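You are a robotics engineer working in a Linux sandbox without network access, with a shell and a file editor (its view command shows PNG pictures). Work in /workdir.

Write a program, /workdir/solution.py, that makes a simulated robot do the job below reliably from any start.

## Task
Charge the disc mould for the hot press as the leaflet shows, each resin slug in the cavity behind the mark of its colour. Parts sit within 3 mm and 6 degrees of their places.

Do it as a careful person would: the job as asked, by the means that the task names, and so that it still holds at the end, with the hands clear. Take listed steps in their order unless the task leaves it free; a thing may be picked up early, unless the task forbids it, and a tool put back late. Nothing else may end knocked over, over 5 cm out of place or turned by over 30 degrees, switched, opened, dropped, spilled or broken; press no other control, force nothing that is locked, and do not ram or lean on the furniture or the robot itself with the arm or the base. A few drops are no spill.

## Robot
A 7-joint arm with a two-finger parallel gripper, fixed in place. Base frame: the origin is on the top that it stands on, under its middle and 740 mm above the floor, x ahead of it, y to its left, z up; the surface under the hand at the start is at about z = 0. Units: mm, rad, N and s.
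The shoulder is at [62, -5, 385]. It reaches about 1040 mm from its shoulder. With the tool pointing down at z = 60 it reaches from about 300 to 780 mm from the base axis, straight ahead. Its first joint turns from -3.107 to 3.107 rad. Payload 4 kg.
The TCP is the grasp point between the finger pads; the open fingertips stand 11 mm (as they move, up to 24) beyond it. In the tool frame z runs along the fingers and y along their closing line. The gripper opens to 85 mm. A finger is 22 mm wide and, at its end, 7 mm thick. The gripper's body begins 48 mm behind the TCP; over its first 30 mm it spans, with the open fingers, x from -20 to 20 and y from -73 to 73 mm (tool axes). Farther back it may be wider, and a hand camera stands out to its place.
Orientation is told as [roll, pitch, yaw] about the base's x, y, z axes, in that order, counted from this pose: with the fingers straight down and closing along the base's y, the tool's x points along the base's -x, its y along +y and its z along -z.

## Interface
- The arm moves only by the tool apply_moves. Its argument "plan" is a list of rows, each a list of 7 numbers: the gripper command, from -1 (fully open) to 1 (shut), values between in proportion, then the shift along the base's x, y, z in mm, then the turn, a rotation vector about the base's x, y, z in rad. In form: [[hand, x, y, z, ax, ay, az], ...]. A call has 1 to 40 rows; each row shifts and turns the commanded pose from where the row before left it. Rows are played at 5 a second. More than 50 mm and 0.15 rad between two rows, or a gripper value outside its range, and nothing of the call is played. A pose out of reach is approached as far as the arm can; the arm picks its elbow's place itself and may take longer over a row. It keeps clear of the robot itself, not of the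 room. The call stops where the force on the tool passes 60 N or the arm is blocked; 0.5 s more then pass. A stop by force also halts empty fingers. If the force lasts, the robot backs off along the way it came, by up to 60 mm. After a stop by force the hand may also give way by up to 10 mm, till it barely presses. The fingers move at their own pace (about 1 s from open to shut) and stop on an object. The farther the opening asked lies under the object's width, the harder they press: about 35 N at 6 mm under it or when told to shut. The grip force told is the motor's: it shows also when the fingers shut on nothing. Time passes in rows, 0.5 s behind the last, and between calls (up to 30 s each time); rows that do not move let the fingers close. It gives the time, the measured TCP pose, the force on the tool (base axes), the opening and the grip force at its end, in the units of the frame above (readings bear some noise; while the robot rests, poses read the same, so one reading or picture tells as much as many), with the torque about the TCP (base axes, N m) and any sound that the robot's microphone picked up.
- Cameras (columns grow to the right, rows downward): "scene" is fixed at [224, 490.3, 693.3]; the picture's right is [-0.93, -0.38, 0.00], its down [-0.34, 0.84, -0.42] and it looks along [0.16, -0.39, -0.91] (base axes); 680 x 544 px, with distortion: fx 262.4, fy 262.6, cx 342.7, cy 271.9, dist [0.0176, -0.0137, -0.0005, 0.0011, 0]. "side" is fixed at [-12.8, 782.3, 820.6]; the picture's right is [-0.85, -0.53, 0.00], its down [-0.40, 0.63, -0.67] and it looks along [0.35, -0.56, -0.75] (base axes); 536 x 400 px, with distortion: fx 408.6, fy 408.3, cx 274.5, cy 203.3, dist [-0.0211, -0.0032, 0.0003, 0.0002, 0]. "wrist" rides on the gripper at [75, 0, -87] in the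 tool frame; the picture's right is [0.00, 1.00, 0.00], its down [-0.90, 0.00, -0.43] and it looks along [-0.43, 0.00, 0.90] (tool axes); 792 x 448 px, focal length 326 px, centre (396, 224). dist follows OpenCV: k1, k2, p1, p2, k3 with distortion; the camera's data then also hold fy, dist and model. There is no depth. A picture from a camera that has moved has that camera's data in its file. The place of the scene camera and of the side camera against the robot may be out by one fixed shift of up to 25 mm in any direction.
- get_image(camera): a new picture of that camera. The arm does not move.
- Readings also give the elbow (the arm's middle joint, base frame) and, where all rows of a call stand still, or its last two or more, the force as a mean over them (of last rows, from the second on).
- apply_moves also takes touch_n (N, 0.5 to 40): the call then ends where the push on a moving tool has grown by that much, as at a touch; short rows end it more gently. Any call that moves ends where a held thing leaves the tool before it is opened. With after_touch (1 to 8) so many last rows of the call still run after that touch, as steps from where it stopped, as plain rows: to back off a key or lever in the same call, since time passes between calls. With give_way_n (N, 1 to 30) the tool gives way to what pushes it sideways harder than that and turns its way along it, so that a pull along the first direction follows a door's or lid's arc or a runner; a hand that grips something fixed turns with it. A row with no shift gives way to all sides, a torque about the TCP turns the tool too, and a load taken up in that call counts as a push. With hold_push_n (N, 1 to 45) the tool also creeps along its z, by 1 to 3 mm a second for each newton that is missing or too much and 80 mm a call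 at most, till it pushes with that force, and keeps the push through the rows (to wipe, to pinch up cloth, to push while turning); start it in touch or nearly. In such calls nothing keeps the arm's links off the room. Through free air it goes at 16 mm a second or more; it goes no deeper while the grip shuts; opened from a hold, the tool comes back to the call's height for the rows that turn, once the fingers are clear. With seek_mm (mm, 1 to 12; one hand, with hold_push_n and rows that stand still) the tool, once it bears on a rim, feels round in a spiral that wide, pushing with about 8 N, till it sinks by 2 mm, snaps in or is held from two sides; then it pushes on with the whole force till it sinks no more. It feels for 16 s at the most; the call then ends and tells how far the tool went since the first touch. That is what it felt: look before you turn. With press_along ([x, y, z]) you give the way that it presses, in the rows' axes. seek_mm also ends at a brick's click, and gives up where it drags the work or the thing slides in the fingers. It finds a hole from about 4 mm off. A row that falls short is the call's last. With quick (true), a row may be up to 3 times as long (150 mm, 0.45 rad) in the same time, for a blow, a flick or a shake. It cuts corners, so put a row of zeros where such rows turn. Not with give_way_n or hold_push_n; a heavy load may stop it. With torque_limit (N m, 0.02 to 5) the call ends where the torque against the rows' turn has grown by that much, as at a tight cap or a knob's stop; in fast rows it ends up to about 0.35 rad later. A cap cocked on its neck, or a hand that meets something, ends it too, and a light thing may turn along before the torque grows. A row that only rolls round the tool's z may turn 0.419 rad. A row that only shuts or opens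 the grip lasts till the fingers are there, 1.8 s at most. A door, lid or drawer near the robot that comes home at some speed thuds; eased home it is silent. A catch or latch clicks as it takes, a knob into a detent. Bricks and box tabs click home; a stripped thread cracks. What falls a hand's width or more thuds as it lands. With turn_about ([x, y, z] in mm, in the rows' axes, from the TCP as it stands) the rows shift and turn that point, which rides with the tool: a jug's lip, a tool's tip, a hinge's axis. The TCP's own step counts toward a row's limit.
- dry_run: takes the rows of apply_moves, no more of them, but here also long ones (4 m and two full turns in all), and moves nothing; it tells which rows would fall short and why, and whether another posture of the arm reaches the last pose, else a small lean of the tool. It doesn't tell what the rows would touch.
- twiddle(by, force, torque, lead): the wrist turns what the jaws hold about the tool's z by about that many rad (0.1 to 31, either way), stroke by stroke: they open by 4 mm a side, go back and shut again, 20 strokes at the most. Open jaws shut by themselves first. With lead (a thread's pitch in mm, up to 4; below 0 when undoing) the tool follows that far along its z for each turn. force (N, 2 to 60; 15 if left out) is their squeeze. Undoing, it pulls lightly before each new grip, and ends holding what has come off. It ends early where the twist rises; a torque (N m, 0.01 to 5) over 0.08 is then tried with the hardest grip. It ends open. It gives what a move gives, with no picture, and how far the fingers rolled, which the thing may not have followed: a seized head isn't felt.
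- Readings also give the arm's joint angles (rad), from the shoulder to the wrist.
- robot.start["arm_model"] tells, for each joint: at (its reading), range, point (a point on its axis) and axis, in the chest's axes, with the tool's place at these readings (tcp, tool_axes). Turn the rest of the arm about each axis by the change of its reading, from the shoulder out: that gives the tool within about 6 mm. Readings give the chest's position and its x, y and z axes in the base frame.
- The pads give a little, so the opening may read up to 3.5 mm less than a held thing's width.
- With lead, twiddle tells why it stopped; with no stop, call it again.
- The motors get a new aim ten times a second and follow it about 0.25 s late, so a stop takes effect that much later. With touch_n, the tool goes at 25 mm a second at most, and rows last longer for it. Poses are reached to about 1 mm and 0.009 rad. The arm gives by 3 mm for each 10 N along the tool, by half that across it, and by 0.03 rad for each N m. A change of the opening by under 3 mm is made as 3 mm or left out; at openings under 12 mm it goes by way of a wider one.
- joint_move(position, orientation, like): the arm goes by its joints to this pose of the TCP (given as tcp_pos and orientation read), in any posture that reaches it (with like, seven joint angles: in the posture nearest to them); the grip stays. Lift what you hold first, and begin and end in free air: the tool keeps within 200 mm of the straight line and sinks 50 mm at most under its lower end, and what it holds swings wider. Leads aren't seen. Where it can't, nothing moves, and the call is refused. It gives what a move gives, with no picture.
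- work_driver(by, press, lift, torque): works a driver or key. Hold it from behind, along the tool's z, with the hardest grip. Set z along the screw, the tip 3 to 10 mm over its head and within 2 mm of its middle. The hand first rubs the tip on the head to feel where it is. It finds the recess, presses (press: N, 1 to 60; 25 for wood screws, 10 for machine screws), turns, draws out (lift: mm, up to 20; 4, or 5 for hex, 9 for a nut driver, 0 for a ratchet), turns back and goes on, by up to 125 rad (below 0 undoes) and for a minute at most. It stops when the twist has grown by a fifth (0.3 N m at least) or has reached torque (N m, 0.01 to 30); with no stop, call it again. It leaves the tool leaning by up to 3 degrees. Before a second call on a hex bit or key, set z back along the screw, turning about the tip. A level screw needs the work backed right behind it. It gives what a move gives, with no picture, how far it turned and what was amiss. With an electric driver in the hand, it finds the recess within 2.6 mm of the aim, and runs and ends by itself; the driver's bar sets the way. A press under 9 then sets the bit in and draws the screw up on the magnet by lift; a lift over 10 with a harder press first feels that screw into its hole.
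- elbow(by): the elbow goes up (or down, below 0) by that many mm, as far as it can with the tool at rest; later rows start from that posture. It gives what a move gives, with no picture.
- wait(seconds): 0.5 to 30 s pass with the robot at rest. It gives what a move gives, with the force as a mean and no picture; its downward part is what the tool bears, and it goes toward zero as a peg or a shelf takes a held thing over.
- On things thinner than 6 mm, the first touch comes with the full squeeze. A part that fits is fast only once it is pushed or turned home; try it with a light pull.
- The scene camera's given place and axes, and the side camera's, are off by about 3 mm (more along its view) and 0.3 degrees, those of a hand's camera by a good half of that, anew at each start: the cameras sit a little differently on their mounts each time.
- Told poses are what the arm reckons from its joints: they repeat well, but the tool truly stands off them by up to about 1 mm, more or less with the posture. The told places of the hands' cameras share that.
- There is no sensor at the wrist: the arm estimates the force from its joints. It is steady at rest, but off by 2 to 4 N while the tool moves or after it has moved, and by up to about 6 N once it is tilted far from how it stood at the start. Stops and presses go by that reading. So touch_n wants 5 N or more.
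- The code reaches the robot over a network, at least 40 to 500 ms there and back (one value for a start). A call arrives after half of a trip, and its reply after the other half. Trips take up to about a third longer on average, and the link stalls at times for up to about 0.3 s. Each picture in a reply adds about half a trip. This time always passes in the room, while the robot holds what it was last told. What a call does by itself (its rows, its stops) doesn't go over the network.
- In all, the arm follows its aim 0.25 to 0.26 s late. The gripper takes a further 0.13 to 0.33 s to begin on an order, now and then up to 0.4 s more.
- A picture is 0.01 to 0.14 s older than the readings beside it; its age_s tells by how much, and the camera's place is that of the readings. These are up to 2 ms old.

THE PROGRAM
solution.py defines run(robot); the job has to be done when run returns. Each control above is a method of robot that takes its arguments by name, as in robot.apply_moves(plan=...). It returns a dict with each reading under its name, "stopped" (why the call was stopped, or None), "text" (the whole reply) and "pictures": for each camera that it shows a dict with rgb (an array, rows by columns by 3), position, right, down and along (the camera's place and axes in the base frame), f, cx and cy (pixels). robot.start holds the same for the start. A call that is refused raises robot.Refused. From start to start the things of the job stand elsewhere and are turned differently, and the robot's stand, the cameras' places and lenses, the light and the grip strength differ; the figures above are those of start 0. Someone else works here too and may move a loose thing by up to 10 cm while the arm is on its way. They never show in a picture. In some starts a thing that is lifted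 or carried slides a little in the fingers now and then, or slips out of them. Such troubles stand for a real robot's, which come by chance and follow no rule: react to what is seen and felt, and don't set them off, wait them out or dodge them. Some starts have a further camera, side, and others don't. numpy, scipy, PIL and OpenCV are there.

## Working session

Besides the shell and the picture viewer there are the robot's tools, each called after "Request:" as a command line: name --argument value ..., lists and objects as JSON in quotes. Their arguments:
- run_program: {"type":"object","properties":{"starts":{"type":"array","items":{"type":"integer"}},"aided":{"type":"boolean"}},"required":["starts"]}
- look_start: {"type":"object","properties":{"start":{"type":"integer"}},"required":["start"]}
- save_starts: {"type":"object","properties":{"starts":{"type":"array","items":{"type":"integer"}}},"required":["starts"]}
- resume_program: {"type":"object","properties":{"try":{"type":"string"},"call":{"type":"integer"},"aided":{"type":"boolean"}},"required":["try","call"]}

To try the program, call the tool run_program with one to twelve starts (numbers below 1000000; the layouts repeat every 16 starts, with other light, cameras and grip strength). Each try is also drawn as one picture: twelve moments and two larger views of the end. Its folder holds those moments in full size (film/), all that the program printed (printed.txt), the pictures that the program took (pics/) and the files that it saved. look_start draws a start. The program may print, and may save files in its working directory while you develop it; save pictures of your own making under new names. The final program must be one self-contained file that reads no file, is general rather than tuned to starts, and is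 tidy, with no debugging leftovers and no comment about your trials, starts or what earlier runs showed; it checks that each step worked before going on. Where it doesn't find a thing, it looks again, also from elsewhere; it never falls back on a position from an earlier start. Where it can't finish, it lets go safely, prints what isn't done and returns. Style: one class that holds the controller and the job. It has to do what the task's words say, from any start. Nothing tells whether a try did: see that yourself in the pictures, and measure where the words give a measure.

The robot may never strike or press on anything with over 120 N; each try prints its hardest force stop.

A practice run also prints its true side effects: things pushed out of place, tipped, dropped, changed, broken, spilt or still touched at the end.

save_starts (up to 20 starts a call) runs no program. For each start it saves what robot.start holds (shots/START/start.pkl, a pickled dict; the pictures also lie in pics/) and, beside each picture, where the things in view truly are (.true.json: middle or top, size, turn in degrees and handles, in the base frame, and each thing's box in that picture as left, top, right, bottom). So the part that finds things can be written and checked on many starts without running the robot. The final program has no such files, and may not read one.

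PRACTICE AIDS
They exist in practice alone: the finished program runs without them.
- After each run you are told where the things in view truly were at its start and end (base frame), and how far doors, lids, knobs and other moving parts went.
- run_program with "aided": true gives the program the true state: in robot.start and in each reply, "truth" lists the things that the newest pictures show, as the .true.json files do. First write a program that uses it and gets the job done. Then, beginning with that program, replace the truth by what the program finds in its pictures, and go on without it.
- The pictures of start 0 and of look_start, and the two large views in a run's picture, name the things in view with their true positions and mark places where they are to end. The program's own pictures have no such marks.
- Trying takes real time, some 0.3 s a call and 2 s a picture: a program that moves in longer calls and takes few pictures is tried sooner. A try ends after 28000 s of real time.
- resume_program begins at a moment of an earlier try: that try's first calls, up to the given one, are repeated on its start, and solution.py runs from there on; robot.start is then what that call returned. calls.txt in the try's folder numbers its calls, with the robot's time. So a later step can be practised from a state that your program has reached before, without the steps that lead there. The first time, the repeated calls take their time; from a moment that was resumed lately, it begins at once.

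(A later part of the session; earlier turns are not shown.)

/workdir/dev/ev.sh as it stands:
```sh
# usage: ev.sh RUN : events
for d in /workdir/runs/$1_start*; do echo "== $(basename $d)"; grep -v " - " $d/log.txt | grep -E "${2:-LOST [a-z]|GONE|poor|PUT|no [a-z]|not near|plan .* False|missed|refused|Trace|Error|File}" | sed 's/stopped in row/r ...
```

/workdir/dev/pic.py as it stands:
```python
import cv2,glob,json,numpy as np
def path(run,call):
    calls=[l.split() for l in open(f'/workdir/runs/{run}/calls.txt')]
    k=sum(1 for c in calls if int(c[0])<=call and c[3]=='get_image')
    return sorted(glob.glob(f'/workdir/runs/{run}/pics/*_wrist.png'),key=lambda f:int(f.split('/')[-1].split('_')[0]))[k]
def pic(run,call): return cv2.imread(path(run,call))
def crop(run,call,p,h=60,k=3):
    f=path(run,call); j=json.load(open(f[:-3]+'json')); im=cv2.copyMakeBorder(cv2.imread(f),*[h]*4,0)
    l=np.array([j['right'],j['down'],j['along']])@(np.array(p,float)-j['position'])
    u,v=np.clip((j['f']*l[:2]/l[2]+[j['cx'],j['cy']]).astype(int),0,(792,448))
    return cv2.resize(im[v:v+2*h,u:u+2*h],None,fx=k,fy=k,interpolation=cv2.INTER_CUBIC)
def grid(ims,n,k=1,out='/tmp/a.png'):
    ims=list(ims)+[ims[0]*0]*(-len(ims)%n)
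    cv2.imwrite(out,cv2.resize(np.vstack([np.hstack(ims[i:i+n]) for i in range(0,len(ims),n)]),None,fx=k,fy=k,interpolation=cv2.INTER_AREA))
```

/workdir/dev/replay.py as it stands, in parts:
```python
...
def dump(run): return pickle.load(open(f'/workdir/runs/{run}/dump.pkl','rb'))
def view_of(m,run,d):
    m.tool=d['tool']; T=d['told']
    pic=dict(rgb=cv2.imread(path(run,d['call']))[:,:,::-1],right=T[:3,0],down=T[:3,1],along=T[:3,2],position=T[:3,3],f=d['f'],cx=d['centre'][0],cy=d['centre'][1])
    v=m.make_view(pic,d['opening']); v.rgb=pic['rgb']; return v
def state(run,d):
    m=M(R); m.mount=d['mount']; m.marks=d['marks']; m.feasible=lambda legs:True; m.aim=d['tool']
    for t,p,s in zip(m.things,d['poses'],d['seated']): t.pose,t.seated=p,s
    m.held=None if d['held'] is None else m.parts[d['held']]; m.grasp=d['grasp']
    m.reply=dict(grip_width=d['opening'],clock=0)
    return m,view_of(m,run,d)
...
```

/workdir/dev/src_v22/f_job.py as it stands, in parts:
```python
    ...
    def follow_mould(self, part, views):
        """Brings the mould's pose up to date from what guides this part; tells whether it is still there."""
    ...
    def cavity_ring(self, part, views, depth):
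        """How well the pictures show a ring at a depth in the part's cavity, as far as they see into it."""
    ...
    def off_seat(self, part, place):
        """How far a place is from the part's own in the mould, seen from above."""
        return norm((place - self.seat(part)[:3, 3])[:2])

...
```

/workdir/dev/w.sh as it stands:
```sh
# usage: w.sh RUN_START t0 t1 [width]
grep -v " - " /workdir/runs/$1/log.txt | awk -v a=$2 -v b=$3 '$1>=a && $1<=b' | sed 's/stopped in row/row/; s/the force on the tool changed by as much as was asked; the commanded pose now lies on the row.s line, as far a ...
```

Request:
run_program --starts '[104,105,106,107,108,109,110,111]'

```text
start 104: the program ran to its end; ended at 822 s after 585 calls; force stops 0; side effects: none; picture: runs/024_start104/film.png
truly, at the start (base frame, mm): mould bolster middle [280.0, 200.0, 46.0], turned -90.0 degrees; brass liner plate middle [186.0, -70.0, 21.0], turned -96.0 degrees; cavity block middle [272.0, -79.0, 33.0], turned -96.0 degrees; pressure plate middle [359.0, -88.0, 25.0], turned -96.0 degrees; yellow resin slug middle [259.0, 447.0, 16.0], turned -90.0 degrees; mould punch middle [354.0, 630.0, 15.0], turned 36.0 degrees; black resin slug middle [260.0, 630.0, 8.0], turned 151.0 degrees; mould punch middle [331.0, 513.0, 23.0], turned -90.0 degrees; green resin slug middle [259.0, 381.0, 16.0], turned -90.0 degrees; mould punch middle [331.0, 447.0, 23.0], turned -90.0 degrees; blue resin slug middle [249.0, 505.0, 16.0], turned -123.0 degrees; mould punch middle [511.0, 512.0, 15.0], turned 19.0 degrees; charge board middle [295.0, 480.0, 4.0], turned -90.0 degrees; disc mould leaflet middle [526.0, 165.0, 133.0], turned -91.0 degrees
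truly, at the end (base frame, mm): mould bolster middle [280.0, 200.0, 46.0], turned -90.0 degrees; brass liner plate middle [280.0, 201.0, 20.0], turned 90.0 degrees; cavity block middle [280.0, 201.0, 34.0], turned 90.0 degrees; pressure plate middle [280.0, 201.0, 72.0], turned 90.0 degrees; yellow resin slug middle [280.0, 261.0, 29.0], turned -78.0 degrees; mould punch middle [280.0, 181.0, 52.0], turned 32.0 degrees; black resin slug middle [280.0, 220.0, 29.0], turned 99.0 degrees; mould punch middle [280.0, 221.0, 52.0], turned 157.0 degrees; green resin slug middle [280.0, 180.0, 29.0], turned -104.0 degrees; mould punch middle [280.0, 260.0, 52.0], turned -69.0 degrees; blue resin slug middle [280.0, 141.0, 29.0], turned -118.0 degrees; mould punch middle [280.0, 141.0, 52.0], turned 47.0 degrees; disc mould leaflet middle [526.0, 165.0, 133.0], turned -91.0 degrees; plate board middle [272.0, -79.0, 10.0], turned -96.0 degrees; charge board middle [295.0, 480.0, 4.0], turned -90.0 degrees
The mould is charged.
clock 822.1 calls 585 cpu 65

start 105: the program ran to its end; ended at 1758 s after 1264 calls; force stops 0; side effects: none; picture: runs/024_start105/film.png
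truly, at the start (base frame, mm): mould bolster middle [280.0, 100.0, 46.0], turned -90.0 degrees; brass liner plate middle [185.0, -210.0, 21.0], turned -89.0 degrees; cavity block middle [272.0, -208.0, 33.0], turned -89.0 degrees; pressure plate middle [358.0, -206.0, 25.0], turned -89.0 degrees; yellow resin slug middle [259.0, 347.0, 16.0], turned -90.0 degrees; mould punch middle [331.0, 479.0, 23.0], turned -90.0 degrees; black resin slug middle [264.0, 516.0, 14.0], turned -113.0 degrees; mould punch middle [331.0, 413.0, 23.0], turned -90.0 degrees; green resin slug middle [259.0, 281.0, 16.0], turned -90.0 degrees; mould punch middle [331.0, 347.0, 23.0], turned -90.0 degrees; blue resin slug middle [259.0, 413.0, 16.0], turned -90.0 degrees; mould punch middle [453.0, 363.0, 15.0], turned 5.0 degrees; disc mould leaflet middle [508.0, 76.0, 133.0], turned -89.0 degrees
truly, at the end (base frame, mm): mould bolster middle [280.0, 100.0, 46.0], turned -90.0 degrees; brass liner plate middle [280.0, 100.0, 20.0], turned 90.0 degrees; cavity block middle [280.0, 100.0, 34.0], turned 90.0 degrees; pressure plate middle [280.0, 101.0, 72.0], turned 90.0 degrees; yellow resin slug middle [280.0, 161.0, 29.0], turned -67.0 degrees; mould punch middle [280.0, 81.0, 52.0], turned -90.0 degrees; black resin slug middle [280.0, 121.0, 29.0], turned -165.0 degrees; mould punch middle [281.0, 160.0, 52.0], turned -70.0 degrees; green resin slug middle [280.0, 80.0, 29.0], turned -91.0 degrees; mould punch middle [280.0, 120.0, 52.0], turned -72.0 degrees; blue resin slug middle [280.0, 40.0, 29.0], turned -92.0 degrees; mould punch middle [279.0, 40.0, 52.0], turned 37.0 degrees; disc mould leaflet middle [508.0, 76.0, 133.0], turned -89.0 degrees; plate board middle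 [271.0, -208.0, 10.0], turned -89.0 degrees; charge board middle [295.0, 380.0, 4.0], turned -90.0 degrees
The mould is charged.
clock 1758.5 calls 1264 cpu 280

start 106: the program ran to its end; ended at 1488 s after 897 calls; force stops 0; side effects: pm charge black on the floor; picture: runs/024_start106/film.png
truly, at the start (base frame, mm): mould bolster middle [280.0, 200.0, 46.0], turned -90.0 degrees; brass liner plate middle [200.0, -62.0, 21.0], turned -88.0 degrees; cavity block middle [287.0, -58.0, 33.0], turned -88.0 degrees; pressure plate middle [374.0, -55.0, 25.0], turned -88.0 degrees; yellow resin slug middle [259.0, 447.0, 16.0], turned -90.0 degrees; mould punch middle [365.0, 629.0, 15.0], turned -126.0 degrees; black resin slug middle [261.0, 618.0, 13.0], turned 127.0 degrees; mould punch middle [352.0, 500.0, 23.0], turned -146.0 degrees; green resin slug middle [259.0, 381.0, 16.0], turned -90.0 degrees; mould punch middle [331.0, 447.0, 23.0], turned -90.0 degrees; blue resin slug middle [261.0, 526.0, 16.0], turned 77.0 degrees; mould punch middle [331.0, 381.0, 23.0], turned -90.0 degrees; disc mould leaflet middle [531.0, 180.0, 133.0], turned -91.0 degrees; plate board middle [287.0, -58.0, 10.0], turned -88.0 degrees
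truly, at the end (base frame, mm): mould bolster middle [280.0, 200.0, 46.0], turned -90.0 degrees; brass liner plate middle [280.0, 200.0, 20.0], turned 90.0 degrees; cavity block middle [280.0, 200.0, 34.0], turned 90.0 degrees; pressure plate middle [374.0, -55.0, 25.0], turned -88.0 degrees; yellow resin slug middle [280.0, 260.0, 29.0], turned -66.0 degrees; mould punch middle [365.0, 629.0, 15.0], turned -126.0 degrees; black resin slug middle [1065.0, 429.0, -725.0], turned -131.0 degrees; mould punch middle [352.0, 500.0, 23.0], turned -146.0 degrees; green resin slug middle [280.0, 181.0, 29.0], turned -97.0 degrees; mould punch middle [331.0, 447.0, 23.0], turned -90.0 degrees; blue resin slug middle [280.0, 140.0, 29.0], turned 100.0 degrees; mould punch middle [331.0, 381.0, 23.0], turned -90.0 degrees; charge board middle [295.0, 480.0, 4.0], turned -90.0 degrees; disc mould leaflet middle [531.0, 180.0, 133.0], turned -91.0 degrees; plate board middle [287.0, -58.0, 10.0], turned -88.0 degrees
Stopped: a slug could not be put in its place. Not in place: slug, punch, punch, punch, punch, pressure plate
clock 1487.8 calls 897 cpu 296

start 107: the program ran to its end; ended at 608 s after 429 calls; force stops 0; side effects: none; picture: runs/024_start107/film.png
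truly, at the start (base frame, mm): mould bolster middle [330.0, 50.0, 46.0], turned -90.0 degrees; brass liner plate middle [232.0, -227.0, 21.0], turned -80.0 degrees; cavity block middle [318.0, -212.0, 33.0], turned -80.0 degrees; pressure plate middle [404.0, -197.0, 25.0], turned -80.0 degrees; yellow resin slug middle [309.0, 297.0, 16.0], turned -90.0 degrees; mould punch middle [406.0, 446.0, 23.0], turned 144.0 degrees; black resin slug middle [307.0, 456.0, 16.0], turned 129.0 degrees; mould punch middle [381.0, 363.0, 23.0], turned -90.0 degrees; green resin slug middle [309.0, 231.0, 16.0], turned -90.0 degrees; mould punch middle [381.0, 297.0, 23.0], turned -90.0 degrees; blue resin slug middle [317.0, 385.0, 16.0], turned -160.0 degrees; mould punch middle [208.0, 399.0, 15.0], turned -142.0 degrees; charge board middle [345.0, 330.0, 4.0], turned -90.0 degrees
truly, at the end (base frame, mm): mould bolster middle [330.0, 50.0, 46.0], turned -90.0 degrees; brass liner plate middle [330.0, 50.0, 20.0], turned 90.0 degrees; cavity block middle [330.0, 50.0, 34.0], turned 90.0 degrees; pressure plate middle [330.0, 50.0, 72.0], turned 90.0 degrees; yellow resin slug middle [331.0, 110.0, 29.0], turned -64.0 degrees; mould punch middle [331.0, 29.0, 52.0], turned 170.0 degrees; black resin slug middle [331.0, 70.0, 29.0], turned 82.0 degrees; mould punch middle [331.0, 109.0, 52.0], turned -55.0 degrees; green resin slug middle [330.0, 29.0, 29.0], turned -112.0 degrees; mould punch middle [330.0, 70.0, 52.0], turned -60.0 degrees; blue resin slug middle [331.0, -10.0, 29.0], turned 67.0 degrees; mould punch middle [330.0, -10.0, 52.0], turned 75.0 degrees; disc mould leaflet middle [582.0, -4.0, 133.0], turned -91.0 degrees; plate board middle [318.0, -212.0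, 10.0], turned -80.0 degrees; charge board middle [345.0, 330.0, 4.0], turned -90.0 degrees
The mould is charged.
clock 608.1 calls 429 cpu 50

start 108: the program ran to its end; ended at 630 s after 470 calls; force stops 0; side effects: none; picture: runs/024_start108/film.png
truly, at the start (base frame, mm): mould bolster middle [280.0, 100.0, 46.0], turned -90.0 degrees; brass liner plate middle [171.0, -174.0, 21.0], turned -83.0 degrees; cavity block middle [258.0, -164.0, 33.0], turned -83.0 degrees; pressure plate middle [344.0, -153.0, 25.0], turned -83.0 degrees; yellow resin slug middle [259.0, 347.0, 16.0], turned -90.0 degrees; mould punch middle [320.0, 506.0, 23.0], turned 67.0 degrees; black resin slug middle [259.0, 479.0, 16.0], turned -90.0 degrees; mould punch middle [349.0, 408.0, 23.0], turned 86.0 degrees; green resin slug middle [259.0, 281.0, 16.0], turned -90.0 degrees; mould punch middle [331.0, 347.0, 23.0], turned -90.0 degrees; blue resin slug middle [259.0, 413.0, 16.0], turned -90.0 degrees; mould punch middle [261.0, 569.0, 15.0], turned -71.0 degrees; disc mould leaflet middle [527.0, 136.0, 133.0], turned -91.0 degrees
truly, at the end (base frame, mm): mould bolster middle [280.0, 100.0, 46.0], turned -90.0 degrees; brass liner plate middle [280.0, 100.0, 20.0], turned 90.0 degrees; cavity block middle [280.0, 100.0, 34.0], turned 90.0 degrees; pressure plate middle [280.0, 100.0, 72.0], turned 90.0 degrees; yellow resin slug middle [281.0, 159.0, 29.0], turned -37.0 degrees; mould punch middle [280.0, 80.0, 52.0], turned 72.0 degrees; black resin slug middle [280.0, 120.0, 29.0], turned -145.0 degrees; mould punch middle [280.0, 119.0, 52.0], turned 110.0 degrees; green resin slug middle [280.0, 80.0, 29.0], turned -124.0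 degrees; mould punch middle [280.0, 160.0, 52.0], turned -72.0 degrees; blue resin slug middle [280.0, 40.0, 29.0], turned -102.0 degrees; mould punch middle [280.0, 40.0, 52.0], turned -108.0 degrees; disc mould leaflet middle [527.0, 136.0, 133.0], turned -91.0 degrees; plate board middle [258.0, -164.0, 10.0], turned -83.0 degrees; charge board middle [295.0, 380.0, 4.0], turned -90.0 degrees
The mould is charged.
clock 630.4 calls 470 cpu 53

start 109: the program ran to its end; ended at 679 s after 507 calls; force stops 0; side effects: none; picture: runs/024_start109/film.png
truly, at the start (base frame, mm): mould bolster middle [330.0, 200.0, 46.0], turned -90.0 degrees; brass liner plate middle [241.0, -90.0, 21.0], turned -89.0 degrees; cavity block middle [328.0, -88.0, 33.0], turned -89.0 degrees; pressure plate middle [415.0, -86.0, 25.0], turned -89.0 degrees; yellow resin slug middle [309.0, 447.0, 16.0], turned -90.0 degrees; mould punch middle [406.0, 626.0, 19.0], turned 10.0 degrees; black resin slug middle [309.0, 579.0, 16.0], turned -90.0 degrees; mould punch middle [381.0, 513.0, 23.0], turned -90.0 degrees; green resin slug middle [309.0, 381.0, 16.0], turned -90.0 degrees; mould punch middle [381.0, 447.0, 23.0], turned -90.0 degrees; blue resin slug middle [309.0, 513.0, 16.0], turned -90.0 degrees; mould punch middle [202.0, 494.0, 15.0], turned 170.0 degrees; disc mould leaflet middle [573.0, 211.0, 133.0], turned -91.0 degrees; plate board middle [328.0, -88.0, 10.0], turned -89.0 degrees
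truly, at the end (base frame, mm): mould bolster middle [330.0, 200.0, 46.0], turned -90.0 degrees; brass liner plate middle [330.0, 200.0, 20.0], turned 90.0 degrees; cavity block middle [329.0, 201.0, 34.0], turned 90.0 degrees; pressure plate middle [330.0, 201.0, 72.0], turned 90.0 degrees; yellow resin slug middle [330.0, 261.0, 29.0], turned -62.0 degrees; mould punch middle [329.0, 181.0, 52.0], turned 12.0 degrees; black resin slug middle [330.0, 220.0, 29.0], turned -102.0 degrees; mould punch middle [329.0, 260.0, 52.0], turned -73.0 degrees; green resin slug middle [330.0, 180.0, 29.0], turned -115.0 degrees; mould punch middle [330.0, 220.0, 52.0], turned -75.0 degrees; blue resin slug middle [330.0, 141.0, 29.0], turned -107.0 degrees; mould punch middle [329.0, 141.0, 52.0], turned -180.0 degrees; disc mould leaflet middle [573.0, 211.0, 133.0], turned -91.0 degrees; plate board middle [328.0, -88.0, 10.0], turned -89.0 degrees; charge board middle [345.0, 480.0, 4.0], turned -90.0 degrees
The mould is charged.
clock 679.0 calls 507 cpu 59

start 110: the program ran to its end; ended at 580 s after 433 calls; force stops 0; side effects: none; picture: runs/024_start110/film.png
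truly, at the start (base frame, mm): mould bolster middle [330.0, 200.0, 46.0], turned -90.0 degrees; brass liner plate middle [239.0, -119.0, 21.0], turned -95.0 degrees; cavity block middle [326.0, -126.0, 33.0], turned -95.0 degrees; pressure plate middle [413.0, -133.0, 25.0], turned -95.0 degrees; yellow resin slug middle [309.0, 447.0, 16.0], turned -90.0 degrees; mould punch middle [396.0, 598.0, 23.0], turned 166.0 degrees; black resin slug middle [312.0, 604.0, 16.0], turned -154.0 degrees; mould punch middle [381.0, 513.0, 23.0], turned -90.0 degrees; green resin slug middle [309.0, 381.0, 16.0], turned -90.0 degrees; mould punch middle [381.0, 447.0, 23.0], turned -90.0 degrees; blue resin slug middle [309.0, 513.0, 16.0], turned -90.0 degrees; mould punch middle [381.0, 381.0, 23.0], turned -90.0 degrees; disc mould leaflet middle [578.0, 161.0, 133.0], turned -91.0 degrees; plate board middle [326.0, -126.0, 10.0], turned -95.0 degrees
truly, at the end (base frame, mm): mould bolster middle [330.0, 200.0, 46.0], turned -90.0 degrees; brass liner plate middle [330.0, 200.0, 20.0], turned 90.0 degrees; cavity block middle [330.0, 201.0, 34.0], turned 90.0 degrees; pressure plate middle [330.0, 200.0, 72.0], turned 90.0 degrees; yellow resin slug middle [330.0, 261.0, 29.0], turned -67.0 degrees; mould punch middle [330.0, 141.0, 52.0], turned -174.0 degrees; black resin slug middle [330.0, 221.0, 29.0], turned 168.0 degrees; mould punch middle [330.0, 221.0, 52.0], turned -79.0 degrees; green resin slug middle [331.0, 181.0, 29.0], turned -118.0 degrees; mould punch middle [331.0, 261.0, 52.0], turned -66.0 degrees; blue resin slug middle [330.0, 140.0, 29.0], turned -65.0 degrees; mould punch middle [330.0, 181.0, 52.0], turned -68.0 degrees; disc mould leaflet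 middle [578.0, 161.0, 133.0], turned -91.0 degrees; plate board middle [326.0, -126.0, 10.0], turned -95.0 degrees; charge board middle [345.0, 480.0, 4.0], turned -90.0 degrees
The mould is charged.
clock 580.0 calls 433 cpu 50

start 111: the program ran to its end; ended at 587 s after 431 calls; force stops 0; side effects: none; picture: runs/024_start111/film.png
truly, at the start (base frame, mm): mould bolster middle [330.0, 250.0, 46.0], turned -90.0 degrees; brass liner plate middle [228.0, 1.0, 21.0], turned -100.0 degrees; cavity block middle [314.0, -14.0, 33.0], turned -100.0 degrees; pressure plate middle [400.0, -29.0, 25.0], turned -100.0 degrees; yellow resin slug middle [309.0, 497.0, 16.0], turned -90.0 degrees; mould punch middle [394.0, 640.0, 23.0], turned -128.0 degrees; black resin slug middle [309.0, 629.0, 16.0], turned -90.0 degrees; mould punch middle [381.0, 563.0, 23.0], turned -90.0 degrees; green resin slug middle [309.0, 431.0, 16.0], turned -90.0 degrees; mould punch middle [381.0, 497.0, 23.0], turned -90.0 degrees; blue resin slug middle [309.0, 563.0, 16.0], turned -90.0 degrees; mould punch middle [381.0, 431.0, 23.0], turned -90.0 degrees; disc mould leaflet middle [564.0, 268.0, 133.0], turned -89.0 degrees; charge board middle [345.0, 530.0, 4.0], turned -90.0 degrees
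truly, at the end (base frame, mm): mould bolster middle [330.0, 250.0, 46.0], turned -90.0 degrees; brass liner plate middle [330.0, 250.0, 20.0], turned -90.0 degrees; cavity block middle [330.0, 250.0, 34.0], turned -90.0 degrees; pressure plate middle [330.0, 251.0, 72.0], turned -90.0 degrees; yellow resin slug middle [330.0, 310.0, 29.0], turned -50.0 degrees; mould punch middle [330.0, 190.0, 52.0], turned -88.0 degrees; black resin slug middle [330.0, 271.0, 29.0], turned -116.0 degrees; mould punch middle [330.0, 230.0, 52.0], turned -74.0 degrees; green resin slug middle [330.0, 231.0, 29.0], turned -111.0 degrees; mould punch middle [330.0, 310.0, 52.0], turned -63.0 degrees; blue resin slug middle [330.0, 190.0, 29.0], turned -69.0 degrees; mould punch middle [330.0, 270.0, 52.0], turned -70.0 degrees; disc mould leaflet middle [564.0, 268.0, 133.0], turned -89.0 degrees; plate board middle [314.0, -14.0, 10.0], turned -100.0 degrees; charge board middle [345.0, 530.0, 4.0], turned -90.0 degrees
The mould is charged.
clock 586.7 calls 431 cpu 49
```

```bash
cd /workdir; sh dev/ev.sh 024 "#[0-9]+ LOST|GONE|PUT|no [a-z]|not near|plan .* False|missed|refused|Trace|Error|File| mouth|drag|sound" 140 40
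```

```text
== 024_start104
  86.8 #46 plan liner False 11.0 T[-91.8 0.000 14.3] tilt -16 [-1.19 266.1 34.9 0.16 0.24 -0.48] [-1.24 318.8 35.3 0.12 0.25 -0.43]
 377.8 #259 GONE slug3@[248.0 505.5 16.0] y0.1 t0.0 [[1.19] 56]
 382.2 #260 not near slug LOST
 541.2 #380 LOST punch1@[267.0 221.6 78.6] y5.8 t0.1 21.2
 558.2 #393 swing refused it found no way there; nothing moved
 559.4 #396 plan punch False 4.88 T[14.0 0.000 -18.8] tilt 130 [1.67 548.4 33.8 -0.028 0.87 0.032] [1.16 286.6 30.8 0.28 -0.64 0.41]
 598.1 #422 plan punch False 4.21 T[11.7 0.000 19.9] tilt 50 [1.40 676.0 30.8 -0.085 0.57 0.15] [1.18 287.3 42.9 -0.12 -0.86 -0.13]
== 024_start105
 292.3 #187 drag False [-7.40 34.2 0.000] [0.17 342.7 82.2 -0.000 0.35 -0.52] [0.22 0.085 -8.70 -0.005 -0.002 0.003] [-1.00 0.000 1.70]
 317.3 #205 GONE slug0@[287.8 159.5 59.9] y46.3 t19.4 [[10.2] 57]
 349.9 #229 LOST slug0@[290.0 78.3 63.0] y-1.6 t32.6 0.000
 370.8 #248 LOST slug0@[283.1 121.5 55.0] y-0.0 t0.0 0.000
 469.0 #332 drag False [-8.94 33.8 0.000] [0.34 353.5 81.3 0.000 0.35 -0.000] [0.51 -0.34 -8.56 -0.002 0.001 -0.005] [1.20 0.000 2.50]
 490.6 #350 LOST slug0@[290.0 78.3 60.7] y-2.3 t38.2 0.000
 516.7 #373 GONE slug0@[281.6 163.5 55.0] y-0.0 t0.0 [[9.95] 47]
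 534.4 #387 plan slug False 2.21 T[3.26 0.000 22.5] tilt 10 [1.24 656.3 36.6 -0.084 0.31 0.27] [1.58 443.7 30.5 -0.002 -0.17 -0.009]
 576.7 #413 plan slug False 0.50 T[0.000 0.000 22.3] tilt -0 [1.58 500.9 30.3 0.000 0.000 -0.083] [1.58 500.7 30.3 -0.000 0.000 -0.008]
 614.0 #439 plan slug False 2.00 T[0.000 0.000 22.3] tilt -0 [1.58 501.6 30.3 0.000 0.000 -0.021] [1.58 500.7 30.3 -0.000 0.000 -0.008]
 651.3 #465 plan slug False 2.67 T[-3.26 0.000 22.5] tilt -10 [1.57 557.8 30.5 0.018 0.17 -0.10] [1.58 557.7 30.5 0.001 0.17 -0.008]
 688.6 #491 plan slug False 3.50 T[0.000 0.000 22.3] tilt -0 [1.58 501.7 30.3 0.000 0.000 -0.10] [1.58 500.7 30.3 -0.000 0.000 -0.008]
 725.4 #517 plan slug False 4.16 T[-3.26 0.000 22.5] tilt -10 [1.59 558.3 30.5 -0.011 0.17 0.061] [1.58 557.7 30.5 0.001 0.17 -0.008]
 761.8 #543 plan slug False 4.16 T[3.26 0.000 22.5] tilt 10 [1.58 444.3 30.5 0.003 -0.17 0.016] [1.58 443.7 30.5 -0.002 -0.17 -0.009]
 798.3 #569 plan slug False 5.00 T[0.000 0.000 22.3] tilt -0 [1.58 500.9 30.3 0.000 0.000 -0.061] [1.58 500.7 30.3 -0.000 0.000 -0.008]
 835.6 #595 plan slug False 5.12 T[-6.43 0.000 21.7] tilt -20 [1.60 612.9 29.7 -0.033 0.35 0.093] [1.58 612.9 29.7 0.002 0.35 -0.007]
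 872.6 #621 plan slug False 5.12 T[6.43 0.000 21.7] tilt 20 [1.57 388.7 29.7 0.008 -0.35 0.024] [1.58 388.4 29.7 -0.004 -0.35 -0.011]
 909.0 #647 plan slug False 5.67 T[-3.26 0.000 22.5] tilt -10 [1.57 557.3 30.5 0.015 0.17 -0.088] [1.58 557.7 30.5 0.001 0.17 -0.008]
 945.0 #673 plan slug False 5.66 T[3.26 0.000 22.5] tilt 10 [1.58 443.7 30.5 -0.005 -0.17 -0.030] [1.58 443.7 30.5 -0.002 -0.17 -0.009]
 981.1 #699 plan slug False 6.50 T[0.000 0.000 22.3] tilt -0 [1.58 501.6 30.3 0.000 0.000 -0.051] [1.58 500.7 30.3 -0.000 0.000 -0.008]
1017.8 #725 plan slug False 6.62 T[-6.43 0.000 21.7] tilt -20 [1.60 612.8 29.7 -0.026 0.35 0.076] [1.58 612.9 29.7 0.002 0.35 -0.007]
1054.2 #751 plan slug False 6.62 T[6.43 0.000 21.7] tilt 20 [1.55 389.5 29.7 0.038 -0.35 0.11] [1.58 388.4 29.7 -0.004 -0.35 -0.011]
1091.1 #777 plan slug False 7.16 T[-3.26 0.000 22.5] tilt -10 [1.58 558.0 30.5 -0.005 0.17 0.029] [1.58 557.7 30.5 0.001 0.17 -0.008]
1240.2 #898 LOST slug0@[291.4 118.8 59.7] y11.7 t40.3 0.000
1259.4 #911 GONE slug0@[282.6 124.3 54.1] y42.0 t25.5 [[6.22] 56]
1271.6 #918 not near slug LOST
1340.5 #960 GONE slug0@[282.3 123.3 53.6] y48.0 t21.8 [[6.91] 56]
1374.1 #984 GONE slug0@[288.0 118.5 61.3] y-5.0 t15.2 [[15.3] 57]
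1392.7 #996 GONE slug0@[287.5 160.7 62.8] y5.2 t17.1 [[11.4] 56]
1403.2 #1003 not near slug LOST
1469.4 #1039 mouth [0.11 0.68 0.75 -0.003 0.001 -0.001] 0.000 [-0.60 0.30 -0.60]
== 024_start106
 278.3 #180 LOST slug1@[366.9 421.6 106.5] y98.8 t20.2 0.000
   sound #181  the tool's z of: [4.538, -2.967]
 287.3 #188 not near slug LOST
 342.5 #219 not near slug LOST
 400.2 #250 not near slug LOST
 457.5 #281 not near slug LOST
 516.7 #312 not near slug LOST
 589.7 #348 mouth [0.043 0.38 0.15 -0.000 0.003 0.001] 0.000 [-0.30 2.20 1.00]
 596.8 #355 not near slug LOST
 668.0 #391 mouth [0.31 0.44 0.45 0.000 0.000 -0.003] 0.000 [0.90 1.40 1.30]
 675.2 #398 not near slug LOST
 713.7 #423 no route
 713.7 #423 no route
 713.7 #423 not near slug LOST
 751.9 #448 no route
 751.9 #448 no route
 751.9 #448 not near slug LOST
 836.8 #504 drag False [-35.0 0.082 0.000] [0.89 286.8 57.8 -0.000 0.000 0.52] [0.024 -0.16 -9.49 -0.001 0.004 -0.004] [0.30 3.30 2.40]
 844.1 #511 not near slug LOST
 898.5 #542 not near slug LOST
 954.7 #573 not near slug LOST
1026.4 #609 mouth [-0.48 -0.017 0.45 0.002 0.001 -0.001] 0.000 [1.20 3.90 3.90]
1033.1 #616 not near slug LOST
1102.4 #652 mouth [0.15 -0.29 0.048 0.003 -0.003 -0.001] 0.000 [-1.30 4.00 3.20]
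1215.4 #742 not near slug LOST
1255.0 #767 not near slug LOST
1320.2 #803 mouth [0.22 -0.24 0.44 0.003 0.000 0.003] 0.000 [-1.20 3.30 1.80]
1327.5 #810 not near slug LOST
1396.1 #846 mouth [0.019 -0.10 -0.058 0.001 0.006 -0.002] 0.000 [-0.60 2.80 3.10]
1403.2 #853 not near slug LOST
1473.7 #889 mouth [-0.30 -0.15 0.34 -0.003 0.001 -0.002] 0.000 [-0.70 1.30 -0.10]
== 024_start107
== 024_start108
 197.2 #122 LOST slug0@[259.2 346.3 101.3] y-0.0 t0.0 0.000
 344.6 #250 no room
 344.6 #250 PUT BACK slug3@[361.5 40.3 115.7] y-5.9 t2.9
== 024_start109
 324.5 #230 GONE slug3@[308.2 513.3 16.0] y0.2 t0.0 [[0.55] 56]
 528.1 #392 mouth [0.25 0.15 -0.15 0.001 -0.003 -0.001] 33.6 [0.30 2.00 0.80]
== 024_start110
== 024_start111
```

```bash
cd /workdir; for r in 023_start102 024_start105; do grep "seated? slug0" runs/$r/log.txt | cut -c1-120; done; grep -h "seated? slug0" runs/02[34]*/log.txt | cut -d' ' -f2- | awk '{print $(NF-5),$(NF-4),$(NF-3),$(NF-2),$(NF-1),$NF}'; echo; grep -h "seated? slug[123]" runs/02[34]*/log.txt | awk '{print $(NF-2)}' | sort -n | tr '\n' ' '; echo; sh dev/w.sh 024_start109 505 530 | grep -v "mould\|align";  sh dev/w.sh 023_start96 815 1345 170| grep -v "mould\|align\|approach\|stopped"
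```

```text
 229.6 #140 seated? slug0@[278.9 261.1 29.0] y-90.1 t0.0 [0.90 0.77 0.29] 0.87 0.59 0.15
 303.1 #203 seated? slug0@[279.1 261.2 29.0] y-90.0 t0.0 [0.91 0.77 0.28] 0.87 0.50 0.18
 321.4 #215 seated? slug0@[279.0 261.2 29.0] y-90.0 t0.0 [0.91 0.77 0.29] 0.88 0.53 0.11
 235.5 #143 seated? slug0@[281.2 160.6 29.0] y-90.3 t0.0 [0.89 0.75 0.28] 0.84 0.49 0.21
1325.5 #949 seated? slug0@[281.1 160.2 29.0] y-90.3 t0.0 [0.88 0.75 0.29] 0.85 0.57 0.20
1459.5 #1034 seated? slug0@[281.1 160.2 29.0] y-90.3 t0.0 [0.88 0.75 0.29] 0.84 0.53 0.20
1476.6 #1046 seated? slug0@[281.1 160.0 29.0] y-90.3 t0.0 [0.88 0.74 0.28] 0.82 0.56 0.26
[0.89 0.75 0.29] 0.90 0.70 0.36
[0.86 0.73 0.30] 0.88 0.60 0.36
[0.90 0.77 0.29] 0.87 0.59 0.15
[0.91 0.77 0.28] 0.87 0.50 0.18
[0.91 0.77 0.29] 0.88 0.53 0.11
[0.91 0.78 0.26] 0.94 0.59 0.36
[0.85 0.72 0.28] 0.93 0.59 0.20
[0.91 0.77 0.28] 0.90 0.48 0.18
[0.88 0.74 0.29] 0.91 0.66 0.44
[0.88 0.75 0.25] 0.93 0.58 0.26
[0.87 0.74 0.27] 0.90 0.53 0.10
[0.89 0.75 0.28] 0.84 0.49 0.21
[0.88 0.75 0.29] 0.85 0.57 0.20
[0.88 0.75 0.29] 0.84 0.53 0.20
[0.88 0.74 0.28] 0.82 0.56 0.26
[0.91 0.77 0.28] 0.94 0.49 0.21
[0.91 0.77 0.30] 0.95 0.67 0.39
[0.88 0.75 0.31] 0.88 0.68 0.31
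[0.92 0.77 0.25] 0.91 0.70 0.33
[0.89 0.75 0.26] 0.93 0.73 0.41
[0.89 0.75 0.27] 0.92 0.62 0.24

0.93 0.95 0.96 0.96 0.96 0.96 0.96 0.96 0.96 0.96 0.96 0.96 0.96 0.96 0.96 0.96 0.96 0.96 0.96 0.96 0.97 0.97 0.97 0.97 0.97 0.97 0.97 0.97 0.97 0.97 0.97 0.97 0.98 0.98 0.98 0.98 0.98 0.98 0.98 0.98 0.98 0.98 0.98 0.98 0.98 0.98 0.98 0.98 0.99 0.99 0.99 0.99 0.99 0.99 0.99 0.99 0.99 0.99 0.99 0.99 0.99 
 515.4 #387 seated? punch2@[332.2 180.1 54.0] y-89.9 t0.2 [2.99 -0.36 2.01 0.001 0.004 -0.000] 0.76 [0.97 1.01 1.06]
 515.4 #387 searched [punch LOST punch3@[202.0 493.9 15.0] y-0.1 t0.0]
 528.1 #392 mouth [0.25 0.15 -0.15 0.001 -0.003 -0.001] 33.6 [0.30 2.00 0.80]
 817.2 #532 located punch3@[185.6 522.8 15.0] y0.0 t0.0
 817.2 #533 plan punch True 1.79 T[0.000 0.000 25.3] tilt -0 [1.34 537.7 40.3 -0.000 -0.000 -0.068] [0.48 303.8 77.3 0.000 0.000 0.98]
 831.3 #543 gripped 33.6 44.9 [0.13 0.27 -0.24 -0.001 0.004 0.001] [-0.30 -1.00 0.50]
 832.9 #544 LOST punch3@[186.0 523.2 78.5] y0.0 t0.1 0.000
 842.0 #552 searched [punch3@[198.6 529.8 15.0] y-0.0 t0.0]
 842.0 #552 located punch3@[198.6 529.8 15.0] y-0.0 t0.0
 842.0 #553 plan punch True 1.97 T[-2.13 0.000 25.2] tilt -8 [1.31 592.6 40.2 0.016 0.14 -0.12] [0.57 339.2 77.2 -0.082 0.11 0.63]
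 855.8 #563 gripped 33.6 44.8 [-0.38 0.63 -0.39 0.000 0.002 -0.001] [0.80 1.60 -2.00]
 864.5 #567 in hand punch3@[234.3 139.2 134.2] y0.3 t0.3 [0.11 -0.34 1.98 0.000 0.000 -0.000] 0.79
 868.7 #570 in hand punch3@[329.0 141.5 71.4] y0.0 t8.7 [0.78 -0.42 -1.23 0.000 0.15 -0.000] 0.64
 873.9 #574 in hand punch3@[235.2 141.1 137.7] y0.2 t8.3 [-0.26 0.12 0.49 0.000 -0.000 -0.000] 0.71
 878.0 #577 in hand punch3@[329.5 140.3 70.8] y0.3 t0.3 [0.015 -0.046 -0.000 0.000 0.000 -0.000] 0.64
 881.6 #579 lowered 0.000 [0.23 -0.26 2.58 -0.004 0.003 0.001] [0.40 -0.20 -0.40] [-0.070 0.24 0.020]
 893.4 #588 seated? punch3@[330.8 142.7 54.3] y-90.2 t0.4 [1.67 2.75 2.27 -0.006 0.003 0.000] 0.80 [0.91 0.93 0.98]
 893.4 #588 searched [punch3@[214.8 -43.3 24.0] y91.8 t83.2]
 906.1 #594 searched [punch LOST]
 906.1 #594 located punch LOST
 906.1 #594 not near punch LOST
 951.1 #619 searched [punch3@[296.6 222.8 35.0] y179.9 t82.6]
 970.0 #625 searched [punch LOST]
 970.0 #625 located punch LOST
 970.0 #625 not near punch LOST
1013.1 #650 searched [punch3@[296.7 146.6 35.0] y-179.5 t82.3]
1028.5 #656 searched [punch3@[288.0 357.6 14.4] y3.9 t15.1]
1028.5 #656 located punch3@[288.0 357.6 14.4] y3.9 t15.1
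1037.3 #662 searched [punch LOST]
1037.3 #662 located punch LOST
1037.3 #662 not near punch LOST
1081.3 #687 searched [punch3@[296.8 225.4 35.0] y-179.8 t82.7]
1097.6 #693 searched [punch LOST]
1097.6 #693 located punch LOST
1097.6 #693 not near punch LOST
1140.8 #718 searched [punch3@[296.6 222.5 34.9] y179.5 t82.7]
1155.2 #724 searched [punch LOST]
1155.2 #724 located punch LOST
1155.2 #724 not near punch LOST
1197.5 #749 searched [punch3@[296.6 185.2 35.0] y-179.8 t82.6]
1214.2 #755 searched [punch LOST]
1214.2 #755 located punch LOST
1214.2 #755 not near punch LOST
1255.6 #780 searched [punch LOST]
1276.0 #786 seated? punch3@[330.7 142.6 54.3] y-90.1 t0.4 [1.61 2.80 2.24 -0.006 0.003 0.000] 0.78 [0.90 0.92 0.97]
1276.0 #786 searched [punch LOST]
1291.4 #791 mouth [0.27 -0.59 0.15 0.005 -0.001 -0.002] 33.6 [0.40 1.20 -0.10]
1306.0 #794 set down punch3@[185.6 521.2 17.1] y-91.1 t0.2 [0.42 0.51 2.05 0.002 0.001 -0.003]
1316.4 #803 located punch3@[185.9 523.1 15.0] y0.0 t0.0
1316.4 #804 plan punch True 2.31 T[2.13 0.000 25.2] tilt 8 [1.34 493.1 40.2 -0.016 -0.14 -0.11] [0.34 285.7 77.2 0.13 -0.044 1.25]
1329.6 #814 gripped 33.2 44.9 [0.36 -0.11 -0.39 0.001 -0.008 -0.007] [0.30 0.70 -1.20]
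1331.6 #815 LOST punch3@[185.7 523.1 100.0] y0.0 t0.5 0.000
1339.9 #823 searched [punch3@[204.5 537.1 16.1] y38.9 t82.2]
1339.9 #823 located punch3@[204.5 537.1 16.1] y38.9 t82.2
1339.9 #824 plan punch False 4.85 T[13.3 0.000 17.7] tilt 60 [1.19 668.0 31.7 0.19 0.34 -0.51] [1.41 328.6 40.0 -0.13 -0.70 -0.054]
```

```bash
cd /workdir; sh dev/w.sh 024_start106 236 290 190; grep -h "seated? punch" runs/02[34]*/log.txt | sed 's/.*t[0-9.]* \[//; s/\]//g' | awk '{printf "%.1f %.1f %.1f m%.2f | ", $1,$2,$3,$7}'; echo; grep -h "seated? \(plate\|block\|liner\)" runs/02[34]*/log.txt | sed 's/.*seated? \(.\).*t[0-9.]* \[/\1 /; s/\]//g' | awk '{printf "%s %.1f %.1f %.1f r%.3f m%.2f | ", $1,$2,$3,$4,sqrt($5*$5+$6*$6),$8}'
```

```text
 236.2 #144 in hand slug0@[185.4 260.3 113.5] y20.7 t0.3 [-0.19 -0.061 -0.000 0.000 -0.000 0.000] 0.80
 236.2 #144 mould [0.87 0.10 0.000 -0.000 -0.000 0.008] [[176.2] 188] block@[281.5 200.5 34.0] y-89.5 t0.0
 236.2 #144 align [95.7 0.25 -49.5 -0.004 0.002 -0.000] [-0.40 2.90 1.50]
 240.1 #147 in hand slug0@[281.2 260.9 64.3] y20.7 t2.6 [-0.24 0.18 -0.51 -0.000 -0.050 -0.000] 0.75
 240.1 #147 mould [-0.94 -0.14 0.001 -0.000 0.000 -0.012] [[95.6] 108] block@[280.6 200.3 34.0] y-90.2 t0.0
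 240.1 #147 align [-0.52 -1.63 -0.32 0.046 -0.004 0.000] [-2.00 2.20 2.40]
 242.3 #150 in hand slug0@[280.9 260.0 63.8] y20.7 t0.1 [0.070 0.043 0.000 -0.000 0.000 -0.000] 0.80
 242.3 #150 mould [0.25 -0.034 0.001 0.000 0.000 0.001] [[85.6] 95] block@[280.8 200.3 34.0] y-90.2 t0.0
 242.3 #150 align [0.086 0.27 0.18 0.001 -0.000 0.000] [-1.70 2.60 1.90]
 244.8 #152 lowered 21.0 [0.11 -0.27 21.2 -0.003 0.000 -0.000] [-2.20 4.70 -0.10] [-0.66 -0.11 -0.010]
 254.6 #161 mould [0.34 0.38 0.001 -0.000 0.000 0.002] [[418.5] 454] block@[281.1 200.7 34.0] y-90.1 t0.0
 254.6 #161 seated? slug0@[281.2 260.7 29.0] y-90.1 t0.0 [0.91 0.77 0.28] 0.94 0.49 0.21
 260.9 #167 located slug1@[261.7 618.3 13.1] y86.4 t25.4
 260.9 #168 plan slug True 7.06 T[5.80 0.000 24.2] tilt 16 [1.28 703.9 37.4 -0.045 0.16 0.28] [0.49 286.2 53.2 0.28 -0.039 1.43]
 265.6 #172 approach slug1@[261.7 619.4 15.3] y86.4 t25.3 0.84
 268.2 #175 approach slug1@[261.7 618.5 14.5] y86.3 t29.6 0.87
 272.7 #178 gripped 28.5 29.7 [-0.054 0.72 0.10 0.000 -0.002 -0.004] [-1.40 2.70 2.90]
 278.3 #180 stopped row 16: the held thing left the tool [369.8 423.3 131.4] [0.30 2.90 -0.60]
 278.3 #180 LOST slug1@[366.9 421.6 106.5] y98.8 t20.2 0.000
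 287.3 #188 searched [slug LOST slug2@[260.1 381.7 16.0] y0.0 t0.0 slug3@[261.6 526.5 16.0] y0.0 t0.0 punch0@[331.8 447.5 23.0] y-0.2 t0.0 punch1@[331.9 381.5 23.0] y-0.0 t0.0 punch2@[352.7 
 287.3 #188 located slug LOST
 287.3 #188 not near slug LOST
0.3 -0.6 1.4 m0.86 | -0.7 -0.6 -0.2 m0.87 | 0.1 0.1 -0.0 m0.83 | -0.5 0.4 -0.8 m0.83 | 0.2 0.1 1.7 m0.83 | -0.7 -0.4 -0.4 m0.87 | -0.7 -0.4 -1.4 m0.88 | -0.8 -0.0 -1.4 m0.86 | -0.4 -1.0 -1.1 m0.84 | -0.0 -0.2 0.4 m0.82 | -0.1 -0.2 0.7 m0.79 | -0.2 0.0 0.7 m0.80 | 0.4 -0.8 1.3 m0.82 | 0.3 -0.1 0.6 m0.82 | 0.3 -0.6 1.5 m0.81 | -0.3 -0.1 -1.3 m0.81 | 0.1 -0.1 1.0 m0.79 | -0.0 -0.6 1.3 m0.81 | -0.5 -0.3 -1.0 m0.87 | 1.7 2.8 2.3 m0.80 | 1.6 2.8 2.2 m0.78 | -0.8 -0.6 -0.9 m0.85 | -0.5 -0.9 -0.5 m0.81 | 0.1 -0.2 1.6 m0.81 | -0.3 -0.0 -0.5 m0.79 | -0.9 -0.3 -0.7 m0.82 | 0.3 0.4 1.4 m0.83 | 0.2 -0.0 1.5 m0.83 | -0.6 -0.3 -1.5 m0.89 | -0.7 0.2 -1.1 m0.86 | 0.1 -0.8 0.8 m0.81 | 0.4 -0.3 1.6 m0.82 | 0.5 -0.1 0.5 m0.80 | 0.1 0.3 -0.3 m0.83 | 0.1 0.2 0.8 m0.81 | -0.5 0.1 -2.3 m0.19 | 0.1 0.1 1.8 m0.84 | -0.6 -0.6 -0.3 m0.85 | -0.4 -0.4 -0.2 m0.80 | 0.1 -0.1 0.4 m0.80 | -0.9 -0.6 -1.6 m0.85 | -0.0 -0.2 -0.5 m0.80 | -0.3 0.3 -0.1 m0.73 | 0.1 -0.4 1.0 m0.79 | -0.2 -0.5 -0.6 m0.81 | -0.6 -0.4 -0.9 m0.85 | -0.4 0.1 -0.4 m0.76 | 0.3 -0.4 2.1 m0.86 | -0.4 -0.7 -0.1 m0.82 | -0.2 -0.6 -0.1 m0.83 | -0.9 -0.2 -0.9 m0.72 | 0.2 0.0 1.6 m0.85 | 0.1 -0.4 0.4 m0.83 | 3.0 -0.4 2.0 m0.76 | -0.1 -0.2 0.1 m0.79 | -0.2 0.2 -0.1 m0.75 | 0.4 0.5 1.6 m0.83 | 0.4 0.2 1.5 m0.83 | -0.2 -0.3 -0.4 m0.84 | 0.1 -0.1 -0.1 m0.82 | 0.3 -0.2 0.9 m0.83 | 0.3 -0.4 0.8 m0.84 | 0.1 -0.2 -0.3 m0.81 | -0.1 -0.2 -0.2 m0.81 | 
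l -0.6 0.2 -0.4 r0.020 m0.93 | b -0.6 0.8 -0.5 r0.009 m0.92 | p -0.6 -0.3 -1.0 r0.014 m0.93 | l -0.3 -0.4 0.1 r0.031 m0.93 | b -0.5 -0.3 0.3 r0.008 m0.91 | p -0.5 0.3 -0.4 r0.013 m0.93 | l -0.3 -0.4 0.4 r0.024 m0.94 | b -0.4 0.6 0.7 r0.013 m0.92 | p -0.3 0.4 -0.0 r0.008 m0.92 | l 0.2 0.1 0.7 r0.014 m0.96 | b -0.1 0.4 0.4 r0.017 m0.92 | p -0.2 0.6 -0.8 r0.024 m0.93 | l -0.2 -0.1 0.8 r0.021 m0.94 | b -0.4 -0.1 0.1 r0.017 m0.94 | p -0.3 0.6 -1.0 r0.017 m0.92 | l -0.2 0.2 0.2 r0.009 m0.92 | b -0.1 0.2 0.5 r0.003 m0.90 | p -0.6 0.5 -0.5 r0.012 m0.91 | l 0.1 -0.1 0.2 r0.018 m0.96 | b 0.2 0.1 0.7 r0.014 m0.93 | p -0.3 0.7 -0.9 r0.016 m0.92 | l -0.4 0.2 0.0 r0.018 m0.96 | b 0.0 0.7 0.7 r0.016 m0.95 | p -0.4 0.2 -0.6 r0.006 m0.92 | l -0.0 0.5 0.7 r0.027 m0.93 | b -0.6 -0.3 0.6 r0.007 m0.89 | p -0.2 0.4 0.2 r0.013 m0.91 | l -0.2 -0.4 0.3 r0.026 m0.92 | b -0.0 0.1 0.5 r0.007 m0.88 | p -0.6 0.5 0.2 r0.010 m0.92 | l -0.3 0.2 0.2 r0.021 m0.95 | b 0.4 0.8 1.0 r0.012 m0.94 | l -0.4 0.0 -0.3 r0.028 m0.94 | b 0.1 -0.2 0.3 r0.009 m0.92 | p 0.4 0.1 -0.4 r0.013 m0.93 | l -0.1 -0.3 0.1 r0.028 m0.93 | b 0.4 0.0 0.7 r0.009 m0.91 | p -0.5 0.1 -0.2 r0.019 m0.93 | l -0.2 -0.3 0.3 r0.014 m0.94 | b -0.3 0.4 -0.0 r0.016 m0.92 | p 0.1 0.6 -0.8 r0.017 m0.92 | l -0.4 -0.4 0.2 r0.021 m0.96 | b -0.1 0.3 0.6 r0.013 m0.94 | p -0.7 0.6 -0.8 r0.015 m0.94 | l -0.1 -0.3 -0.1 r0.023 m0.95 | b -0.3 0.1 0.2 r0.014 m0.93 | p -0.1 0.6 -0.6 r0.018 m0.91 | 
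```

```bash
cd /workdir/dev; cat > rim2.py <<'E'
from replay import *
import sys
for run in sys.argv[1:]:
    D=dump(run); L=open(f'/workdir/runs/{run}/log.txt').read().split('\n')
    for l in L:
        if 'seated? slug' in l or 'seated? punch' in l:
            w=l.split(); c=int(w[1][1:]); i=[k for k,d in enumerate(D) if d['call']==c][0]
            m,v=state(run,D[i]); v0=view_of(m,run,D[i-1]); views=[v0,v]
            p=m.parts[(2 if 'slug' in w[3] else 6)+int(w[3].split('@')[0][-1])]
            m.follow_mould(p,views)
            out=[]
            for k in range(4):
                s=m.parts[2+k]
                st=''
                for x in D[i]['truth'] or []:
                    if ('slug' in x['name'] or 'punch' in x['name']) and m.off_seat(s,np.array(x['centre']))<15 and x['centre'][2]>35: st='*%s%d'%(x['name'].split()[-1][0],x['tilt'])
                out.append('  capped  ' if m.parts[6+k].seated else '%.2f%-6s'%(m.cavity_ring(s,views,0.5),st))
            print(run[:3],run[9:],w[3].split('@')[0],*out)
E
python rim2.py 021_start23 022_start20 024_start105 023_start102 2>&1 | uniq -w 14 | head -70
```

```text
021 23 slug0 0.94       0.98       0.83       0.69      
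021 23 slug1 0.98       0.99       0.98       0.90      
021 23 slug2 0.98       0.99       0.99       0.98      
021 23 slug3 0.98       0.99       0.99       0.99      
021 23 punch0 0.19*p0    0.93       0.98       0.74      
021 23 punch1   capped   0.39*p23   0.92       0.99      
021 23 punch2   capped   0.22*p0    0.26*p0    0.97      
021 23 punch3   capped   0.36*p0      capped   0.41*p19  
021 23 punch1   capped   0.29*p0      capped   0.25*p19  
021 23 punch3   capped     capped     capped   0.41*p19  
022 20 slug0 0.53*s63   0.98       0.98       0.97      
022 20 slug1 0.97       0.64*s25   0.98       0.98      
022 20 slug2 0.96       0.99       0.69*s90   0.97      
022 20 slug3 0.97       0.99       0.98       0.98      
022 20 punch0 0.10*p25   0.96       0.99       0.98      
022 20 punch1   capped   0.21*p34   0.88       0.98      
022 20 punch2   capped     capped   0.23*p0    0.98      
022 20 punch3   capped     capped     capped   0.31*p20  
024 105 slug0 0.84       0.92       0.94       0.95      
024 105 slug2 0.92       0.93       0.96       0.94      
024 105 slug3 0.91       0.92       0.94       0.97      
024 105 slug0 0.85       0.92       0.97       0.97      
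024 105 slug1 0.93       0.96       0.95       0.96      
024 105 punch0 0.19       0.95       0.97       0.97      
024 105 punch1   capped   0.26       0.94       0.97      
024 105 punch2   capped     capped   0.23       0.94      
024 105 punch3   capped     capped     capped   0.28      
023 102 slug0 0.87       0.96       0.81       0.73      
023 102 slug1 0.95       0.98       0.96       0.88      
023 102 slug2 0.96       0.98       0.98       0.96      
023 102 slug3 0.94       0.96       0.96       0.97      
023 102 punch0 0.18       0.92       0.98       0.76      
023 102 punch1   capped   0.25       0.94       0.98      
023 102 punch2   capped     capped   0.26       0.92      
023 102 punch3   capped     capped     capped   0.24      
```

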